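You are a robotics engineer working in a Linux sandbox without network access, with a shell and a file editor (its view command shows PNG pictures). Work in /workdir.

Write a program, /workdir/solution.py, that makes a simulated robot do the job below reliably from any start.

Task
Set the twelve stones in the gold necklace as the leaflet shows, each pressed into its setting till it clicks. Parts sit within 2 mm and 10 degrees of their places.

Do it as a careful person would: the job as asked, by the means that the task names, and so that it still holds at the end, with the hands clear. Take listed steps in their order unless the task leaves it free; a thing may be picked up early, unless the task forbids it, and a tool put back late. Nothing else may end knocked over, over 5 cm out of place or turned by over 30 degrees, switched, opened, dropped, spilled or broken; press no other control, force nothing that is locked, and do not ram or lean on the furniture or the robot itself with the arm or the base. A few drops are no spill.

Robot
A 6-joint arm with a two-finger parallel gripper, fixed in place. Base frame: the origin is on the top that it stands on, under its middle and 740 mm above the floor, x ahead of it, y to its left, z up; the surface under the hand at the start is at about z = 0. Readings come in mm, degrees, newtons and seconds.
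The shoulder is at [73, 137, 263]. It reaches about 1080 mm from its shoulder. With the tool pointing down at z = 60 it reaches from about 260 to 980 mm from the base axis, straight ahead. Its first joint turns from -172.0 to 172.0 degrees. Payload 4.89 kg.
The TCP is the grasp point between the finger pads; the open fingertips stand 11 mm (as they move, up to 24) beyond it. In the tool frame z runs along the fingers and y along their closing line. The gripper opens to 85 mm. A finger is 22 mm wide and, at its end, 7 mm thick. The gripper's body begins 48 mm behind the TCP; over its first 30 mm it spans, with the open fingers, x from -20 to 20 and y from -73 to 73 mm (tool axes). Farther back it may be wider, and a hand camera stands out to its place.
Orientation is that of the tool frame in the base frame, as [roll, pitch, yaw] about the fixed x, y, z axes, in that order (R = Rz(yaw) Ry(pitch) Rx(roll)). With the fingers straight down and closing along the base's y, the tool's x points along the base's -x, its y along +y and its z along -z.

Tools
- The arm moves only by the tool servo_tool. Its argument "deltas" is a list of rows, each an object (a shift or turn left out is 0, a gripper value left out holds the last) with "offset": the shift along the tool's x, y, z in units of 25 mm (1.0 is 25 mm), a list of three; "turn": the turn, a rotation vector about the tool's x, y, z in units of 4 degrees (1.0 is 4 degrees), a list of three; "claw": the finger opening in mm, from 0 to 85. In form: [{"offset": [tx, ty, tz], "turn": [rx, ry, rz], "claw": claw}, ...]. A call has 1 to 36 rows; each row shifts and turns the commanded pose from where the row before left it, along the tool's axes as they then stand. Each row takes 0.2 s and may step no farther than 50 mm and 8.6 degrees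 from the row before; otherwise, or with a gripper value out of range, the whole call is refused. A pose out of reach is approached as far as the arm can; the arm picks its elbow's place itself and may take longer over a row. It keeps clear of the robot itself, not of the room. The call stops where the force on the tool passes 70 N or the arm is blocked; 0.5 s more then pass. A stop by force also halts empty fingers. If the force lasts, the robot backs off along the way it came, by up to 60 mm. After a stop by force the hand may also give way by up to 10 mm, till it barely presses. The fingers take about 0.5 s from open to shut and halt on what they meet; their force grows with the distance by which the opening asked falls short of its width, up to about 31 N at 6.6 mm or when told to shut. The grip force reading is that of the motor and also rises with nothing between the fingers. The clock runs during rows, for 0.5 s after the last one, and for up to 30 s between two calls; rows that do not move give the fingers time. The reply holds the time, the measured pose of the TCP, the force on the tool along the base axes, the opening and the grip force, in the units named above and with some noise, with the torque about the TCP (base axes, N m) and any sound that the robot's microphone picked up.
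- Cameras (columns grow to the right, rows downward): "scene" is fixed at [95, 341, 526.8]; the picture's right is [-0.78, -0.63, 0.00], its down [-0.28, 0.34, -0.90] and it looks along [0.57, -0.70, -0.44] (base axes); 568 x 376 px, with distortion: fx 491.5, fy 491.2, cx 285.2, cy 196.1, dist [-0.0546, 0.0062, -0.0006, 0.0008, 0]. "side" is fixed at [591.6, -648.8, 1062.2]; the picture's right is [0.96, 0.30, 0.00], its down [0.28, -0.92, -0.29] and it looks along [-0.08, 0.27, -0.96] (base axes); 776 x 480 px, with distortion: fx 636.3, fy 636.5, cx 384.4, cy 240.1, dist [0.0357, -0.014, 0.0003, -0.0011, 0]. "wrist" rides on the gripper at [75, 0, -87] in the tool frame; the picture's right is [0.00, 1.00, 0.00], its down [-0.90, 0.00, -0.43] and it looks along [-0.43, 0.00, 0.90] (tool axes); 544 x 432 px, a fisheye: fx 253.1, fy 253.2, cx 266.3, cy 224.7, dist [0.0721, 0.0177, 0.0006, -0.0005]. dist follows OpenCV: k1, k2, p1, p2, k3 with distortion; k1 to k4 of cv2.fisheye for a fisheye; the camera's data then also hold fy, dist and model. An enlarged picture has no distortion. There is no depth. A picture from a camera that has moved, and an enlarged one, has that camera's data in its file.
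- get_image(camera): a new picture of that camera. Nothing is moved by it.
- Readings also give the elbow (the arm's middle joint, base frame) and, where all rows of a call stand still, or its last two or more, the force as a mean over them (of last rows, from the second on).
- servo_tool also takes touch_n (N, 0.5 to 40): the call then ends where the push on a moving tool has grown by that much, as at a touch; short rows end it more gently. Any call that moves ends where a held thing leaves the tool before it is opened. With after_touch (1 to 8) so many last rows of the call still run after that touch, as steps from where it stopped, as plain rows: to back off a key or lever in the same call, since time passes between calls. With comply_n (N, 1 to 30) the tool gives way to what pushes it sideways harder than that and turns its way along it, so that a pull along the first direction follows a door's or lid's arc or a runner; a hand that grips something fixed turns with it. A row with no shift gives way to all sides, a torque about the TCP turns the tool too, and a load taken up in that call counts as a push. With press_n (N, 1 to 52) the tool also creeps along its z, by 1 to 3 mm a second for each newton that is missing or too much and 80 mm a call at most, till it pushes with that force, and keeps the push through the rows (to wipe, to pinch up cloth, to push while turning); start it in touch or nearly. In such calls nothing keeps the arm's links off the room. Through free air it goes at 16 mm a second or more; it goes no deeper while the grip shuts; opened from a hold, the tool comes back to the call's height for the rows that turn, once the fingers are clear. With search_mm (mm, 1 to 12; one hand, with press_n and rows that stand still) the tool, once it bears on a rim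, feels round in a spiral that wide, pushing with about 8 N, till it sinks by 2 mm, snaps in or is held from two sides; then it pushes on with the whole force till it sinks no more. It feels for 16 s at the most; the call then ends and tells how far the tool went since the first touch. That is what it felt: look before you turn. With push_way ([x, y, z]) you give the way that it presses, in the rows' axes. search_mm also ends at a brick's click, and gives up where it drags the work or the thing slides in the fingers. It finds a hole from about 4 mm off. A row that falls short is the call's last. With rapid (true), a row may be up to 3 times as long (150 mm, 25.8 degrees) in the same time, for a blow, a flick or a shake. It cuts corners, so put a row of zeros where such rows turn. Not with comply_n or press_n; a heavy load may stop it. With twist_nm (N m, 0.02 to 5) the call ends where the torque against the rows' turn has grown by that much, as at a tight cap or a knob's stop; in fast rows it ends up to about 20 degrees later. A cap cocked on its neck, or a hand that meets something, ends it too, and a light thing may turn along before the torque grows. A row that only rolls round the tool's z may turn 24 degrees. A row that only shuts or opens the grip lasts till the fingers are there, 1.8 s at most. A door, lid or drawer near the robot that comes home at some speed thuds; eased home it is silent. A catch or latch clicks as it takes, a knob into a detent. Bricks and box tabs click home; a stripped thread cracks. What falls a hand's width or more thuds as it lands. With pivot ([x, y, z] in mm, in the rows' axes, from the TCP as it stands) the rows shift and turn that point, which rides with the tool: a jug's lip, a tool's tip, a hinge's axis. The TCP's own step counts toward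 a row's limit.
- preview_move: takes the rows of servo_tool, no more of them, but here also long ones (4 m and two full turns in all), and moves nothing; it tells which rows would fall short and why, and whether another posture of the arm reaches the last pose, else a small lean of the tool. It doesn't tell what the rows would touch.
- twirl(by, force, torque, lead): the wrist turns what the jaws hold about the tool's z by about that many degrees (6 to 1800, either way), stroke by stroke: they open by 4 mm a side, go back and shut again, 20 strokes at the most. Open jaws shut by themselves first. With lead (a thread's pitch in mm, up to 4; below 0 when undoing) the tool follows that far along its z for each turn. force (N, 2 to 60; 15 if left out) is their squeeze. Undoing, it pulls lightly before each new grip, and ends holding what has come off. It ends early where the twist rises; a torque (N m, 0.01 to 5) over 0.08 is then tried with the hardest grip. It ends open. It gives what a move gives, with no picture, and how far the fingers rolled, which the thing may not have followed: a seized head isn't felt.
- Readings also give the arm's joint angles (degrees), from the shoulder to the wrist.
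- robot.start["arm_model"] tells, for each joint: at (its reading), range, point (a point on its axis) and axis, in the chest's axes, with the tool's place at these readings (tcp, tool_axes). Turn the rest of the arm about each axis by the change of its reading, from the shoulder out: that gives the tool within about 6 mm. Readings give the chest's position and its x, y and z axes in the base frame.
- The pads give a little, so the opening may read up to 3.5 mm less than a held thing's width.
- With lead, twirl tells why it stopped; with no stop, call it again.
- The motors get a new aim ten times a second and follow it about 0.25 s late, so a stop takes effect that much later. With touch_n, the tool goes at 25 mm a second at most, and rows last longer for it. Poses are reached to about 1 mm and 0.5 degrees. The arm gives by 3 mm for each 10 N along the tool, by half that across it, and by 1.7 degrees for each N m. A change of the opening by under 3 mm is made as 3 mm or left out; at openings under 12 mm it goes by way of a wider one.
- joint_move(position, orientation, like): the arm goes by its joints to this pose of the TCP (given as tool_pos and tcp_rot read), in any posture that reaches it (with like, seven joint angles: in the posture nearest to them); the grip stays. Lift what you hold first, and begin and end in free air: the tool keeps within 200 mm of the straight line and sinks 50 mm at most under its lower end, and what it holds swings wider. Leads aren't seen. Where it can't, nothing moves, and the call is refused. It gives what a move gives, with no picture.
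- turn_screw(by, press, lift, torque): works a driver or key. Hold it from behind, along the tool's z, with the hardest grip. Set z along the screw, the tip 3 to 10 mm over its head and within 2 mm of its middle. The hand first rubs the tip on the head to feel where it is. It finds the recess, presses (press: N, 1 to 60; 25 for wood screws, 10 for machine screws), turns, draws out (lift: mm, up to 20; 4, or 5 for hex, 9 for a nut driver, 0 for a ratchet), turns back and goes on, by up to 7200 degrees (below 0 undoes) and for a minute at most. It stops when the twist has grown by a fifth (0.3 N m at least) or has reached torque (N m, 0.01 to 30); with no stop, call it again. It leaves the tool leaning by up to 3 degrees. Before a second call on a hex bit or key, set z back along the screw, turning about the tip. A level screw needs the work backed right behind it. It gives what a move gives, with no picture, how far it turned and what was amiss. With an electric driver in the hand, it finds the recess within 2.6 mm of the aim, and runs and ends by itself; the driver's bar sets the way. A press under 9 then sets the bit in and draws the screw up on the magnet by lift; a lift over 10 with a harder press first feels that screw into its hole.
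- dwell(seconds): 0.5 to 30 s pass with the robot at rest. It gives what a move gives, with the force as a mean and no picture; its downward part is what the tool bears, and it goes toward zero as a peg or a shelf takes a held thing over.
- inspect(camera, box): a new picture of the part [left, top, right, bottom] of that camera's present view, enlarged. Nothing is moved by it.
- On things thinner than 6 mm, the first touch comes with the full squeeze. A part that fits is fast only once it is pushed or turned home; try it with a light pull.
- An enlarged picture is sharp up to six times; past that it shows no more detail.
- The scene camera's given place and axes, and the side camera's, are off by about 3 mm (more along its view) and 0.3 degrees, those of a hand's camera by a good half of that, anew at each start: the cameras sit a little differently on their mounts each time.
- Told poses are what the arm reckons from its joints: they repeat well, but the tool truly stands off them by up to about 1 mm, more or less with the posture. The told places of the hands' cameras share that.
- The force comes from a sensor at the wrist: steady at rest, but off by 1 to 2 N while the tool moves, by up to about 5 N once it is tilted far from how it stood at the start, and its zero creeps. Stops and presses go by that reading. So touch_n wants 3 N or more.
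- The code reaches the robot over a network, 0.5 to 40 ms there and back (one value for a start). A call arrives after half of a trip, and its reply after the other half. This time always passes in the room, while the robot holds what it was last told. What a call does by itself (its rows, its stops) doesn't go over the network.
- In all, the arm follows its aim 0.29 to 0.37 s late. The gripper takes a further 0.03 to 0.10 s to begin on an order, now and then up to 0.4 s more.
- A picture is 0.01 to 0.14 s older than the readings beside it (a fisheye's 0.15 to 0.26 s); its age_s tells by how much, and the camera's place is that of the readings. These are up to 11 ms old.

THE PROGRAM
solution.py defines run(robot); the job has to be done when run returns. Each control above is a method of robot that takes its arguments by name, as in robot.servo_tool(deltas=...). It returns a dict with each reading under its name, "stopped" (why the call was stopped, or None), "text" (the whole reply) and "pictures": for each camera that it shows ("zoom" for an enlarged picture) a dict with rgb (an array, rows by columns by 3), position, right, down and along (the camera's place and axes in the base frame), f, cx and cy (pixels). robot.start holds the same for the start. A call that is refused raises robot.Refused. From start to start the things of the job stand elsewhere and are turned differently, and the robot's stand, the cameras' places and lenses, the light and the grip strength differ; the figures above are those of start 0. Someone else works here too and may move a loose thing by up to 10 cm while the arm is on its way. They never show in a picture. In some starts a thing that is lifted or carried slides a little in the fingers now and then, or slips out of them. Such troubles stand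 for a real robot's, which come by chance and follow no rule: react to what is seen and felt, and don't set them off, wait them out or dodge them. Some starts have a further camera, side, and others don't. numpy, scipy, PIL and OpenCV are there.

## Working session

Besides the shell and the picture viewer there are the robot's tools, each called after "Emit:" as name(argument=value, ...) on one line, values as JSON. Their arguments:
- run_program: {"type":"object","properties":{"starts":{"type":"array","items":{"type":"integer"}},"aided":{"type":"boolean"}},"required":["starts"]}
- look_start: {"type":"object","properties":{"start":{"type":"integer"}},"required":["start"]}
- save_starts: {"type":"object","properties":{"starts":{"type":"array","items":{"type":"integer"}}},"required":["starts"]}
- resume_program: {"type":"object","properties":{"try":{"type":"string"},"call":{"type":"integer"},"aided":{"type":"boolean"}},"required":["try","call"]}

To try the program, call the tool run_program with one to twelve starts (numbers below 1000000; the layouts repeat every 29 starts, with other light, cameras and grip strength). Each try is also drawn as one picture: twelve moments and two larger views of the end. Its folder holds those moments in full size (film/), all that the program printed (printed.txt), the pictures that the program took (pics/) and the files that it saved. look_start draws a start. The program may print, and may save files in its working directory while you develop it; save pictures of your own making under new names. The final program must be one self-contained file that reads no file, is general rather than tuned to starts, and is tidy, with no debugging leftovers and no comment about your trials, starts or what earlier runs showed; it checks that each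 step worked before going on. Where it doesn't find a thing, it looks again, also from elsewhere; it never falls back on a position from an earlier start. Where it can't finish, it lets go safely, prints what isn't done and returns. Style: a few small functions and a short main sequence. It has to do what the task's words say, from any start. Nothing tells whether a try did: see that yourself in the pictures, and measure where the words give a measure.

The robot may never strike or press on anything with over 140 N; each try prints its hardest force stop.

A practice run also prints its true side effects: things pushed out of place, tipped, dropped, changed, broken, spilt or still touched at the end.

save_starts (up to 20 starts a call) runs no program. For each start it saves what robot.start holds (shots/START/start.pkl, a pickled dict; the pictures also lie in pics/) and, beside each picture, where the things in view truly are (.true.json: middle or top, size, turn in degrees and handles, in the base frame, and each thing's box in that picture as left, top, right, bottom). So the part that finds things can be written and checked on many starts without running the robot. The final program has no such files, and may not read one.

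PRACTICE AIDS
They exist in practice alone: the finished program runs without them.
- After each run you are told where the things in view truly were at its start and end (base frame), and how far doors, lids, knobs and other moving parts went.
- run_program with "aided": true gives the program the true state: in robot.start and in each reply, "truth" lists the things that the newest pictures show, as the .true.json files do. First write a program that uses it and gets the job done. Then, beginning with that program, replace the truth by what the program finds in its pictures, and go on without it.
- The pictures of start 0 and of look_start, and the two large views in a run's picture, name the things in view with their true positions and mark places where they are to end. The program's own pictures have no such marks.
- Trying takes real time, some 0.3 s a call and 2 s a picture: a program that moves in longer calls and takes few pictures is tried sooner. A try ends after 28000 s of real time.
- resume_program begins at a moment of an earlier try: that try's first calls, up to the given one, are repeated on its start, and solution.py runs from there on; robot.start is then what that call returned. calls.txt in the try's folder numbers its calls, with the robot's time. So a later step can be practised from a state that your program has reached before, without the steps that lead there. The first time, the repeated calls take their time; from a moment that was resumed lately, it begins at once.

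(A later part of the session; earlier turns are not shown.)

Emit:
run_program(starts=[2020,2021,2022,2023,2024,2025,2026,2027,2028,2029], aided=false)

```text
start 2020: the program ran to its end; ended at 544 s after 340 calls; force stops 0; side effects: none; picture: runs/036_start2020/film.png
truly, at the start (base frame, mm): white pearl button middle [234.0, 432.0, 6.0], turned -17.0 degrees; square green stone middle [161.0, 458.0, 6.0], turned -96.0 degrees; round blue stone middle [444.0, 812.0, 6.0], turned -5.0 degrees; oval red stone middle [27.0, 376.0, 6.0], turned 118.0 degrees; round blue stone middle [420.0, 511.0, 6.0], turned 36.0 degrees; square green stone middle [307.0, 848.0, 6.0], turned -43.0 degrees; white pearl button middle [455.0, 865.0, 6.0], turned -91.0 degrees; white pearl button middle [387.0, 728.0, 6.0], turned 83.0 degrees; oval purple stone middle [-1.0, 598.0, 6.0], turned 133.0 degrees; square orange stone middle [151.0, 516.0, 6.0], turned 20.0 degrees; oval purple stone middle [55.0, 488.0, 6.0], turned -157.0 degrees; white pearl button middle [563.0, 716.0, 6.0], turned -29.0 degrees; gold spacer bead middle [-81.0, 397.0, 5.0], turned 107.0 degrees; white pearl bead middle [-118.0, 361.0, 8.0], turned -83.0 degrees; blue barrel bead middle [-46.0, 366.0, 10.0], turned 169.0 degrees; sun catcher leaflet middle [-363.0, 349.0, 133.0], turned 45.0 degrees
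truly, at the end (base frame, mm): white pearl button middle [171.0, 605.0, 24.0], turned -17.0 degrees; square green stone middle [206.0, 589.0, 24.0], turned -136.0 degrees; round blue stone middle [298.0, 643.0, 24.0], turned -6.0 degrees; oval red stone middle [278.0, 610.0, 24.0], turned 45.0 degrees; round blue stone middle [245.0, 591.0, 24.0], turned 45.0 degrees; square green stone middle [301.0, 682.0, 24.0], turned -45.0 degrees; white pearl button middle [341.0, 654.0, 24.0], turned -120.0 degrees; white pearl button middle [284.0, 717.0, 24.0], turned 82.0 degrees; oval purple stone middle [330.0, 615.0, 24.0], turned 45.0 degrees; square orange stone middle [306.0, 582.0, 24.0], turned 47.0 degrees; oval purple stone middle [273.0, 559.0, 24.0], turned -133.0 degrees; white pearl button middle [234.0, 548.0, 24.0], turned -30.0 degrees; setting slate middle [254.0, 635.0, 10.0], turned 45.0 degrees; necklace leaflet middle [127.0, 902.0, 133.0], turned 52.0 degrees
With 1 stones set: stopped in row 3: the held thing left the tool; the commanded pose is now the measured one
All twelve stones are set.

start 2021: the program ran to its end; ended at 464 s after 286 calls; force stops 0; side effects: none; picture: runs/036_start2021/film.png
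truly, at the start (base frame, mm): white pearl button middle [554.0, -425.0, 6.0], turned -160.0 degrees; square green stone middle [583.0, 18.0, 6.0], turned 29.0 degrees; round blue stone middle [605.0, -464.0, 6.0], turned -22.0 degrees; oval red stone middle [506.0, -115.0, 6.0], turned -71.0 degrees; round blue stone middle [860.0, -313.0, 6.0], turned 98.0 degrees; square green stone middle [750.0, -422.0, 6.0], turned 169.0 degrees; white pearl button middle [785.0, -545.0, 6.0], turned 162.0 degrees; white pearl button middle [965.0, -339.0, 6.0], turned 19.0 degrees; oval purple stone middle [372.0, -239.0, 6.0], turned 87.0 degrees; square orange stone middle [460.0, -361.0, 6.0], turned 176.0 degrees; oval purple stone middle [595.0, -106.0, 6.0], turned -88.0 degrees; white pearl button middle [926.0, -490.0, 6.0], turned -170.0 degrees; teal crystal drop middle [326.0, -66.0, 19.0], turned 135.0 degrees; white pearl bead middle [363.0, -27.0, 8.0], turned 123.0 degrees; blue barrel bead middle [401.0, 10.0, 10.0], turned 79.0 degrees; blue barrel bead middle [320.0, 10.0, 10.0], turned -20.0 degrees
truly, at the end (base frame, mm): white pearl button middle [642.0, -207.0, 24.0], turned -159.0 degrees; square green stone middle [719.0, -336.0, 24.0], turned 45.0 degrees; round blue stone middle [627.0, -281.0, 24.0], turned -22.0 degrees; oval red stone middle [647.0, -313.0, 24.0], turned -46.0 degrees; round blue stone middle [680.0, -334.0, 24.0], turned 99.0 degrees; square green stone middle [625.0, -242.0, 24.0], turned 134.0 degrees; white pearl button middle [585.0, -270.0, 24.0], turned 163.0 degrees; white pearl button middle [754.0, -320.0, 24.0], turned 39.0 degrees; oval purple stone middle [652.0, -365.0, 24.0], turned 135.0 degrees; square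 orange stone middle [619.0, -342.0, 24.0], turned 135.0 degrees; oval purple stone middle [596.0, -309.0, 24.0], turned -44.0 degrees; white pearl button middle [691.0, -377.0, 24.0], turned 165.0 degrees; setting slate middle [671.0, -290.0, 10.0], turned -45.0 degrees; necklace leaflet middle [843.0, -96.0, 133.0], turned -45.0 degrees
All twelve stones are set.

start 2022: the program ran to its end; ended at 504 s after 330 calls; force stops 0; side effects: none; picture: runs/036_start2022/film.png
truly, at the start (base frame, mm): white pearl button middle [552.0, -123.0, 6.0], turned -30.0 degrees; square green stone middle [781.0, -424.0, 6.0], turned 139.0 degrees; round blue stone middle [530.0, -419.0, 6.0], turned -64.0 degrees; oval red stone middle [429.0, -352.0, 6.0], turned 137.0 degrees; round blue stone middle [770.0, -470.0, 6.0], turned -103.0 degrees; square green stone middle [736.0, -540.0, 6.0], turned -77.0 degrees; white pearl button middle [792.0, -513.0, 6.0], turned 168.0 degrees; white pearl button middle [847.0, -446.0, 6.0], turned -105.0 degrees; oval purple stone middle [514.0, -519.0, 6.0], turned 149.0 degrees; square orange stone middle [439.0, -109.0, 6.0], turned -114.0 degrees; oval purple stone middle [514.0, -198.0, 6.0], turned 16.0 degrees; white pearl button middle [859.0, -386.0, 6.0], turned 1.0 degrees; gold spacer bead middle [397.0, 10.0, 5.0], turned 17.0 degrees; blue barrel bead middle [366.0, -25.0, 10.0], turned 79.0 degrees; white pearl bead middle [361.0, 47.0, 8.0], turned -173.0 degrees; white pearl bead middle [328.0, -62.0, 8.0], turned 123.0 degrees
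truly, at the end (base frame, mm): white pearl button middle [604.0, -242.0, 24.0], turned -31.0 degrees; square green stone middle [681.0, -371.0, 24.0], turned 135.0 degrees; round blue stone middle [590.0, -316.0, 24.0], turned -90.0 degrees; oval red stone middle [610.0, -349.0, 24.0], turned 134.0 degrees; round blue stone middle [643.0, -369.0, 24.0], turned -102.0 degrees; square green stone middle [588.0, -277.0, 24.0], turned -46.0 degrees; white pearl button middle [547.0, -305.0, 24.0], turned 169.0 degrees; white pearl button middle [653.0, -412.0, 24.0], turned -105.0 degrees; oval purple stone middle [614.0, -401.0, 24.0], turned 135.0 degrees; square orange stone middle [581.0, -378.0, 24.0], turned -135.0 degrees; oval purple stone middle [558.0, -344.0, 24.0], turned -44.0 degrees; white pearl button middle [716.0, -355.0, 24.0], turned 2.0 degrees; setting slate middle [634.0, -325.0, 10.0], turned -45.0 degrees; necklace leaflet middle [851.0, -155.0, 133.0], turned -51.0 degrees
With 1 stones set: the blue stone is not where it was
All twelve stones are set.

start 2023: the program ran to its end; ended at 576 s after 363 calls; force stops 0; side effects: none; picture: runs/036_start2023/film.png
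truly, at the start (base frame, mm): white pearl button middle [466.0, -276.0, 6.0], turned -70.0 degrees; square green stone middle [712.0, -400.0, 6.0], turned -170.0 degrees; round blue stone middle [880.0, -359.0, 6.0], turned -27.0 degrees; oval red stone middle [393.0, -279.0, 6.0], turned -102.0 degrees; round blue stone middle [668.0, -448.0, 6.0], turned -2.0 degrees; square green stone middle [764.0, -423.0, 6.0], turned 148.0 degrees; white pearl button middle [969.0, -319.0, 6.0], turned -160.0 degrees; white pearl button middle [927.0, -372.0, 6.0], turned 11.0 degrees; oval purple stone middle [552.0, -62.0, 6.0], turned 143.0 degrees; square orange stone middle [451.0, -75.0, 6.0], turned -33.0 degrees; oval purple stone middle [467.0, -132.0, 6.0], turned -138.0 degrees; white pearl button middle [843.0, -432.0, 6.0], turned -108.0 degrees; blue barrel bead middle [366.0, 46.0, 10.0], turned 79.0 degrees; white pearl bead middle [328.0, 9.0, 8.0], turned 123.0 degrees; gold spacer bead middle [397.0, 81.0, 5.0], turned 17.0 degrees; teal crystal drop middle [291.0, -31.0, 19.0], turned 135.0 degrees
truly, at the end (base frame, mm): white pearl button middle [606.0, -171.0, 24.0], turned -69.0 degrees; square green stone middle [590.0, -206.0, 24.0], turned -135.0 degrees; round blue stone middle [645.0, -298.0, 24.0], turned -27.0 degrees; oval red stone middle [612.0, -278.0, 24.0], turned -44.0 degrees; round blue stone middle [592.0, -245.0, 24.0], turned -2.0 degrees; square green stone middle [683.0, -300.0, 24.0], turned 135.0 degrees; white pearl button middle [656.0, -341.0, 24.0], turned 129.0 degrees; white pearl button middle [549.0, -234.0, 24.0], turned -34.0 degrees; oval purple stone middle [617.0, -330.0, 24.0], turned 137.0 degrees; square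 orange stone middle [583.0, -306.0, 24.0], turned -44.0 degrees; oval purple stone middle [560.0, -273.0, 24.0], turned -42.0 degrees; white pearl button middle [719.0, -284.0, 24.0], turned -109.0 degrees; setting slate middle [636.0, -254.0, 10.0], turned -45.0 degrees; necklace leaflet middle [854.0, -78.0, 133.0], turned -51.0 degrees
With 1 stones set: the blue stone was not gripped well
All twelve stones are set.

start 2024: the program ran to its end; ended at 481 s after 281 calls; force stops 0; side effects: none; picture: runs/036_start2024/film.png
truly, at the start (base frame, mm): white pearl button middle [495.0, -451.0, 6.0], turned 42.0 degrees; square green stone middle [503.0, -203.0, 6.0], turned -151.0 degrees; round blue stone middle [501.0, -362.0, 6.0], turned 55.0 degrees; oval red stone middle [648.0, -135.0, 6.0], turned 71.0 degrees; round blue stone middle [868.0, -437.0, 6.0], turned 59.0 degrees; square green stone middle [993.0, -386.0, 6.0], turned -53.0 degrees; white pearl button middle [780.0, -537.0, 6.0], turned -19.0 degrees; white pearl button middle [655.0, -629.0, 6.0], turned 94.0 degrees; oval purple stone middle [527.0, -149.0, 6.0], turned -135.0 degrees; square orange stone middle [616.0, -61.0, 6.0], turned 61.0 degrees; oval purple stone middle [383.0, -262.0, 6.0], turned 62.0 degrees; white pearl button middle [919.0, -449.0, 6.0], turned 156.0 degrees; sun catcher leaflet middle [420.0, 293.0, 133.0], turned -45.0 degrees; white pearl bead middle [431.0, 47.0, 8.0], turned -173.0 degrees; gold spacer bead middle [468.0, 10.0, 5.0], turned 17.0 degrees; purple round bead middle [359.0, 55.0, 9.0], turned -26.0 degrees
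truly, at the end (base frame, mm): white pearl button middle [677.0, -242.0, 24.0], turned 42.0 degrees; square green stone middle [661.0, -277.0, 24.0], turned -135.0 degrees; round blue stone middle [663.0, -316.0, 24.0], turned 57.0 degrees; oval red stone middle [683.0, -349.0, 24.0], turned 137.0 degrees; round blue stone middle [716.0, -369.0, 24.0], turned -10.0 degrees; square green stone middle [754.0, -371.0, 24.0], turned -45.0 degrees; white pearl button middle [620.0, -305.0, 24.0], turned -19.0 degrees; white pearl button middle [727.0, -412.0, 24.0], turned 95.0 degrees; oval purple stone middle [631.0, -344.0, 24.0], turned -44.0 degrees; square orange stone middle [654.0, -377.0, 24.0], turned 46.0 degrees; oval purple stone middle [687.0, -401.0, 24.0], turned 137.0 degrees; white pearl button middle [789.0, -355.0, 24.0], turned 137.0 degrees; setting slate middle [707.0, -325.0, 10.0], turned -45.0 degrees; necklace leaflet middle [825.0, -78.0, 133.0], turned -47.0 degrees
All twelve stones are set.

start 2025: the program ran to its end; ended at 496 s after 320 calls; force stops 0; side effects: none; picture: runs/036_start2025/film.png
truly, at the start (base frame, mm): white pearl button middle [429.0, -278.0, 6.0], turned -103.0 degrees; square green stone middle [496.0, -53.0, 6.0], turned -49.0 degrees; round blue stone middle [611.0, -541.0, 6.0], turned 75.0 degrees; oval red stone middle [422.0, -153.0, 6.0], turned -125.0 degrees; round blue stone middle [874.0, -452.0, 6.0], turned 103.0 degrees; square green stone middle [719.0, -385.0, 6.0], turned 141.0 degrees; white pearl button middle [820.0, -393.0, 6.0], turned 104.0 degrees; white pearl button middle [817.0, -447.0, 6.0], turned -54.0 degrees; oval purple stone middle [516.0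, -117.0, 6.0], turned 128.0 degrees; square orange stone middle [549.0, -72.0, 6.0], turned -58.0 degrees; oval purple stone middle [600.0, -84.0, 6.0], turned -14.0 degrees; white pearl button middle [911.0, -365.0, 6.0], turned -68.0 degrees; teal crystal drop middle [291.0, -31.0, 19.0], turned 135.0 degrees; white pearl bead middle [328.0, 9.0, 8.0], turned 123.0 degrees; white pearl bead middle [251.0, 12.0, 8.0], turned 90.0 degrees; setting slate middle [636.0, -255.0, 10.0], turned -45.0 degrees
truly, at the end (base frame, mm): white pearl button middle [606.0, -172.0, 24.0], turned -102.0 degrees; square green stone middle [590.0, -207.0, 24.0], turned -43.0 degrees; round blue stone middle [592.0, -245.0, 24.0], turned 76.0 degrees; oval red stone middle [612.0, -279.0, 24.0], turned -45.0 degrees; round blue stone middle [645.0, -298.0, 24.0], turned 63.0 degrees; square green stone middle [684.0, -300.0, 24.0], turned 135.0 degrees; white pearl button middle [719.0, -284.0, 24.0], turned 103.0 degrees; white pearl button middle [549.0, -235.0, 24.0], turned -55.0 degrees; oval purple stone middle [560.0, -274.0, 24.0], turned 136.0 degrees; square orange stone middle [584.0, -307.0, 24.0], turned -45.0 degrees; oval purple stone middle [617.0, -330.0, 24.0], turned -45.0 degrees; white pearl button middle [656.0, -341.0, 24.0], turned -132.0 degrees; setting slate middle [636.0, -255.0, 10.0], turned -45.0 degrees; necklace leaflet middle [737.0, -13.0, 133.0], turned -45.0 degrees
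All twelve stones are set.

start 2026: the program ran to its end; ended at 519 s after 316 calls; force stops 0; side effects: none; picture: runs/036_start2026/film.png
truly, at the start (base frame, mm): white pearl button middle [567.0, -74.0, 6.0], turned -32.0 degrees; square green stone middle [470.0, -360.0, 6.0], turned -179.0 degrees; round blue stone middle [491.0, -459.0, 6.0], turned 107.0 degrees; oval red stone middle [432.0, -195.0, 6.0], turned -55.0 degrees; round blue stone middle [537.0, -608.0, 6.0], turned 140.0 degrees; square green stone middle [544.0, -545.0, 6.0], turned 74.0 degrees; white pearl button middle [813.0, -466.0, 6.0], turned -26.0 degrees; white pearl button middle [739.0, -486.0, 6.0], turned -145.0 degrees; oval purple stone middle [375.0, -286.0, 6.0], turned -126.0 degrees; square orange stone middle [499.0, -222.0, 6.0], turned 146.0 degrees; oval purple stone middle [511.0, -179.0, 6.0], turned -22.0 degrees; white pearl button middle [862.0, -516.0, 6.0], turned 22.0 degrees; necklace leaflet middle [816.0, -100.0, 133.0], turned -40.0 degrees; gold spacer bead middle [397.0, 10.0, 5.0], turned 17.0 degrees; white pearl bead middle [361.0, 47.0, 8.0], turned -173.0 degrees; blue barrel bead middle [366.0, -25.0, 10.0], turned 79.0 degrees
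truly, at the end (base frame, mm): white pearl button middle [606.0, -242.0, 24.0], turned -31.0 degrees; square green stone middle [589.0, -277.0, 24.0], turned -135.0 degrees; round blue stone middle [591.0, -316.0, 24.0], turned 113.0 degrees; oval red stone middle [611.0, -349.0, 24.0], turned -45.0 degrees; round blue stone middle [645.0, -369.0, 24.0], turned 140.0 degrees; square green stone middle [683.0, -371.0, 24.0], turned 45.0 degrees; white pearl button middle [549.0, -305.0, 24.0], turned -26.0 degrees; white pearl button middle [718.0, -355.0, 24.0], turned -144.0 degrees; oval purple stone middle [616.0, -401.0, 24.0], turned -45.0 degrees; square orange stone middle [583.0, -377.0, 24.0], turned 135.0 degrees; oval purple stone middle [560.0, -344.0, 24.0], turned -45.0 degrees; white pearl button middle [655.0, -412.0, 24.0], turned 7.0 degrees; setting slate middle [635.0, -325.0, 10.0], turned -45.0 degrees; necklace leaflet middle [816.0, -100.0, 133.0], turned -40.0 degrees
With 1 stones set: the blue stone is not where it was
All twelve stones are set.

start 2027: the program ran to its end; ended at 622 s after 434 calls; force stops 0; side effects: none; picture: runs/036_start2027/film.png
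truly, at the start (base frame, mm): white pearl button middle [607.0, -561.0, 6.0], turned 157.0 degrees; square green stone middle [280.0, -290.0, 6.0], turned -159.0 degrees; round blue stone middle [868.0, -589.0, 6.0], turned 20.0 degrees; oval red stone middle [499.0, -414.0, 6.0], turned -64.0 degrees; round blue stone middle [829.0, -613.0, 6.0], turned 4.0 degrees; square green stone middle [791.0, -535.0, 6.0], turned 109.0 degrees; white pearl button middle [511.0, -474.0, 6.0], turned -1.0 degrees; white pearl button middle [874.0, -364.0, 6.0], turned 179.0 degrees; oval purple stone middle [550.0, -181.0, 6.0], turned -98.0 degrees; square orange stone middle [514.0, -114.0, 6.0], turned -109.0 degrees; oval purple stone middle [468.0, -458.0, 6.0], turned 5.0 degrees; white pearl button middle [842.0, -396.0, 6.0], turned 104.0 degrees; teal crystal drop middle [291.0, -101.0, 19.0], turned 135.0 degrees; white pearl bead middle [328.0, -62.0, 8.0], turned 123.0 degrees; blue barrel bead middle [366.0, -25.0, 10.0], turned 79.0 degrees; white pearl bead middle [251.0, -59.0, 8.0], turned 90.0 degrees
truly, at the end (base frame, mm): white pearl button middle [549.0, -305.0, 24.0], turned 158.0 degrees; square green stone middle [590.0, -277.0, 24.0], turned -135.0 degrees; round blue stone middle [645.0, -369.0, 24.0], turned 6.0 degrees; oval red stone middle [612.0, -349.0, 24.0], turned -44.0 degrees; round blue stone middle [592.0, -316.0, 24.0], turned -11.0 degrees; square green stone middle [683.0, -371.0, 24.0], turned 135.0 degrees; white pearl button middle [606.0, -242.0, 24.0], turned 0.0 degrees; white pearl button middle [655.0, -412.0, 24.0], turned 177.0 degrees; oval purple stone middle [616.0, -401.0, 24.0], turned 137.0 degrees; square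 orange stone middle [583.0, -377.0, 24.0], turned -136.0 degrees; oval purple stone middle [560.0, -344.0, 24.0], turned -45.0 degrees; white pearl button middle [719.0, -355.0, 24.0], turned 57.0 degrees; setting slate middle [636.0, -325.0, 10.0], turned -45.0 degrees; necklace leaflet middle [903.0, -192.0, 133.0], turned -48.0 degrees
With 6 stones set: the white stone was not gripped well
All twelve stones are set.

start 2028: the program ran to its end; ended at 435 s after 261 calls; force stops 0; side effects: none; picture: runs/036_start2028/film.png
truly, at the start (base frame, mm): white pearl button middle [399.0, -78.0, 6.0], turned 96.0 degrees; square green stone middle [457.0, -122.0, 6.0], turned 115.0 degrees; round blue stone middle [671.0, -518.0, 6.0], turned -173.0 degrees; oval red stone middle [500.0, -140.0, 6.0], turned 18.0 degrees; round blue stone middle [766.0, -419.0, 6.0], turned 9.0 degrees; square green stone middle [799.0, -474.0, 6.0], turned 94.0 degrees; white pearl button middle [591.0, -404.0, 6.0], turned 29.0 degrees; white pearl button middle [541.0, -436.0, 6.0], turned -163.0 degrees; oval purple stone middle [531.0, 52.0, 6.0], turned 35.0 degrees; square orange stone middle [581.0, -17.0, 6.0], turned -154.0 degrees; oval purple stone middle [392.0, -320.0, 6.0], turned -139.0 degrees; white pearl button middle [887.0, -403.0, 6.0], turned -126.0 degrees; gold spacer bead middle [397.0, 81.0, 5.0], turned 17.0 degrees; blue barrel bead middle [366.0, 46.0, 10.0], turned 79.0 degrees; white pearl bead middle [361.0, 118.0, 8.0], turned -173.0 degrees; white pearl bead middle [328.0, 9.0, 8.0], turned 123.0 degrees
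truly, at the end (base frame, mm): white pearl button middle [606.0, -171.0, 24.0], turned 96.0 degrees; square green stone middle [590.0, -206.0, 24.0], turned 135.0 degrees; round blue stone middle [644.0, -298.0, 24.0], turned -173.0 degrees; oval red stone middle [611.0, -278.0, 24.0], turned -45.0 degrees; round blue stone middle [591.0, -244.0, 24.0], turned 9.0 degrees; square green stone middle [683.0, -300.0, 24.0], turned 135.0 degrees; white pearl button middle [718.0, -284.0, 24.0], turned 29.0 degrees; white pearl button middle [549.0, -233.0, 24.0], turned -162.0 degrees; oval purple stone middle [616.0, -329.0, 24.0], turned -44.0 degrees; square orange stone middle [583.0, -306.0, 24.0], turned -136.0 degrees; oval purple stone middle [559.0, -273.0, 24.0], turned -44.0 degrees; white pearl button middle [655.0, -341.0, 24.0], turned 169.0 degrees; setting slate middle [635.0, -254.0, 10.0], turned -45.0 degrees; necklace leaflet middle [879.0, -89.0, 133.0], turned -45.0 degrees
All twelve stones are set.

start 2029: the program ran to its end; ended at 567 s after 357 calls; force stops 0; side effects: none; picture: runs/036_start2029/film.png
truly, at the start (base frame, mm): white pearl button middle [440.0, -350.0, 6.0], turned 20.0 degrees; square green stone middle [564.0, -412.0, 6.0], turned -59.0 degrees; round blue stone middle [507.0, -430.0, 6.0], turned -17.0 degrees; oval red stone middle [474.0, 7.0, 6.0], turned 83.0 degrees; round blue stone middle [824.0, -592.0, 6.0], turned -148.0 degrees; square green stone middle [972.0, -401.0, 6.0], turned -149.0 degrees; white pearl button middle [796.0, -448.0, 6.0], turned 82.0 degrees; white pearl button middle [650.0, -546.0, 6.0], turned -112.0 degrees; oval purple stone middle [516.0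, -206.0, 6.0], turned -7.0 degrees; square orange stone middle [499.0, -255.0, 6.0], turned 10.0 degrees; oval purple stone middle [699.0, -48.0, 6.0], turned 168.0 degrees; white pearl button middle [749.0, -473.0, 6.0], turned 145.0 degrees
truly, at the end (base frame, mm): white pearl button middle [641.0, -207.0, 24.0], turned 21.0 degrees; square green stone middle [625.0, -242.0, 24.0], turned -45.0 degrees; round blue stone middle [627.0, -280.0, 24.0], turned -17.0 degrees; oval red stone middle [646.0, -314.0, 24.0], turned 136.0 degrees; round blue stone middle [680.0, -333.0, 24.0], turned -163.0 degrees; square green stone middle [718.0, -336.0, 24.0], turned 135.0 degrees; white pearl button middle [753.0, -319.0, 24.0], turned 82.0 degrees; white pearl button middle [690.0, -376.0, 24.0], turned -112.0 degrees; oval purple stone middle [595.0, -309.0, 24.0], turned -43.0 degrees; square orange stone middle [618.0, -342.0, 24.0], turned 45.0 degrees; oval purple stone middle [651.0, -365.0, 24.0], turned 136.0 degrees; white pearl button middle [584.0, -269.0, 24.0], turned 145.0 degrees; setting slate middle [671.0, -290.0, 10.0], turned -45.0 degrees; necklace leaflet middle [926.0, -165.0, 133.0], turned -47.0 degrees
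All twelve stones are set.
```

```bash
cd /workdir && md5sum solution.py dev/final.py && wc -l solution.py && ls runs | tail -32 && sed -n 1,80p dev/measure.py
```

```text
5197ab3b3b853a5af77de1b77a53bdcf  solution.py
5197ab3b3b853a5af77de1b77a53bdcf  dev/final.py
767 solution.py
031_start1023
032_start1028
033_start1028
034_start2001
034_start2002
034_start2003
034_start2004
034_start2005
034_start2006
034_start2007
034_start2008
034_start2009
034_start2010
035_start2011
035_start2012
035_start2013
035_start2014
035_start2015
035_start2016
035_start2017
035_start2018
035_start2019
036_start2020
036_start2021
036_start2022
036_start2023
036_start2024
036_start2025
036_start2026
036_start2027
036_start2028
036_start2029
import sys, numpy as np, final as F
# line: start slate_x slate_y slate_yaw | x y turn for: white green blue red blue green white white purple orange purple white
COL="white green blue red blue green white white purple orange purple white".split()
for line in sys.stdin:
    if not line.strip(): continue
    a,b=line.split('|'); n,x,y,yaw=map(float,a.split()); s=F.Frame(x,y,yaw)
    v=np.array(b.split(),float).reshape(12,3); used=set(); d=[]; t=[]
    for c,(px,py,turn) in zip(COL,v):
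        i=min((i for i in F.STEPS if F.PLAN[i][0]==c),key=lambda i:F.apart(F.seated(s,i).place,(px,py)))
        used.add(i); d.append(F.apart(F.seated(s,i).place,(px,py)))
        p=F.CUTS[c].period; t.append(abs(F.wrap(turn-yaw,p)) if p>1 else 0)
    print(int(n),'settings filled',len(used),'worst mm',round(max(d),1),'worst deg',max(t))
```

```bash
cd /workdir && ls runs/036_start2020 runs/036_start2029 && cat runs/036_start2020/printed.txt | head -40 && grep -nE "open\(|pickle|truth|json|imwrite|np\.load|start [0-9]" solution.py
```

```text
runs/036_start2020:
calls.txt
film
film.png
pics
printed.txt
solution.py

runs/036_start2029:
calls.txt
film
film.png
pics
printed.txt
solution.py
With 1 stones set: stopped in row 3: the held thing left the tool; the commanded pose is now the measured one
All twelve stones are set.
```

```bash
cd /workdir && tail -5 runs/036_start2020/calls.txt | cut -c1-300; ls runs/036_start2020/film; for d in runs/036_start20*; do echo "== $d"; cat $d/printed.txt; done
```

```text
336 539.2 s servo_tool
337 539.2 s inspect
338 541.1 s servo_tool
339 543.1 s servo_tool
340 544.2 s servo_tool
00_0s.png
01_42s.png
02_66s.png
03_91s.png
04_116s.png
05_145s.png
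06_184s.png
07_232s.png
08_290s.png
09_360s.png
10_452s.png
11_544s.png
== runs/036_start2020
With 1 stones set: stopped in row 3: the held thing left the tool; the commanded pose is now the measured one
All twelve stones are set.
== runs/036_start2021
All twelve stones are set.
== runs/036_start2022
With 1 stones set: the blue stone is not where it was
All twelve stones are set.
== runs/036_start2023
With 1 stones set: the blue stone was not gripped well
All twelve stones are set.
== runs/036_start2024
All twelve stones are set.
== runs/036_start2025
All twelve stones are set.
== runs/036_start2026
With 1 stones set: the blue stone is not where it was
All twelve stones are set.
== runs/036_start2027
With 6 stones set: the white stone was not gripped well
All twelve stones are set.
== runs/036_start2028
All twelve stones are set.
== runs/036_start2029
All twelve stones are set.
```

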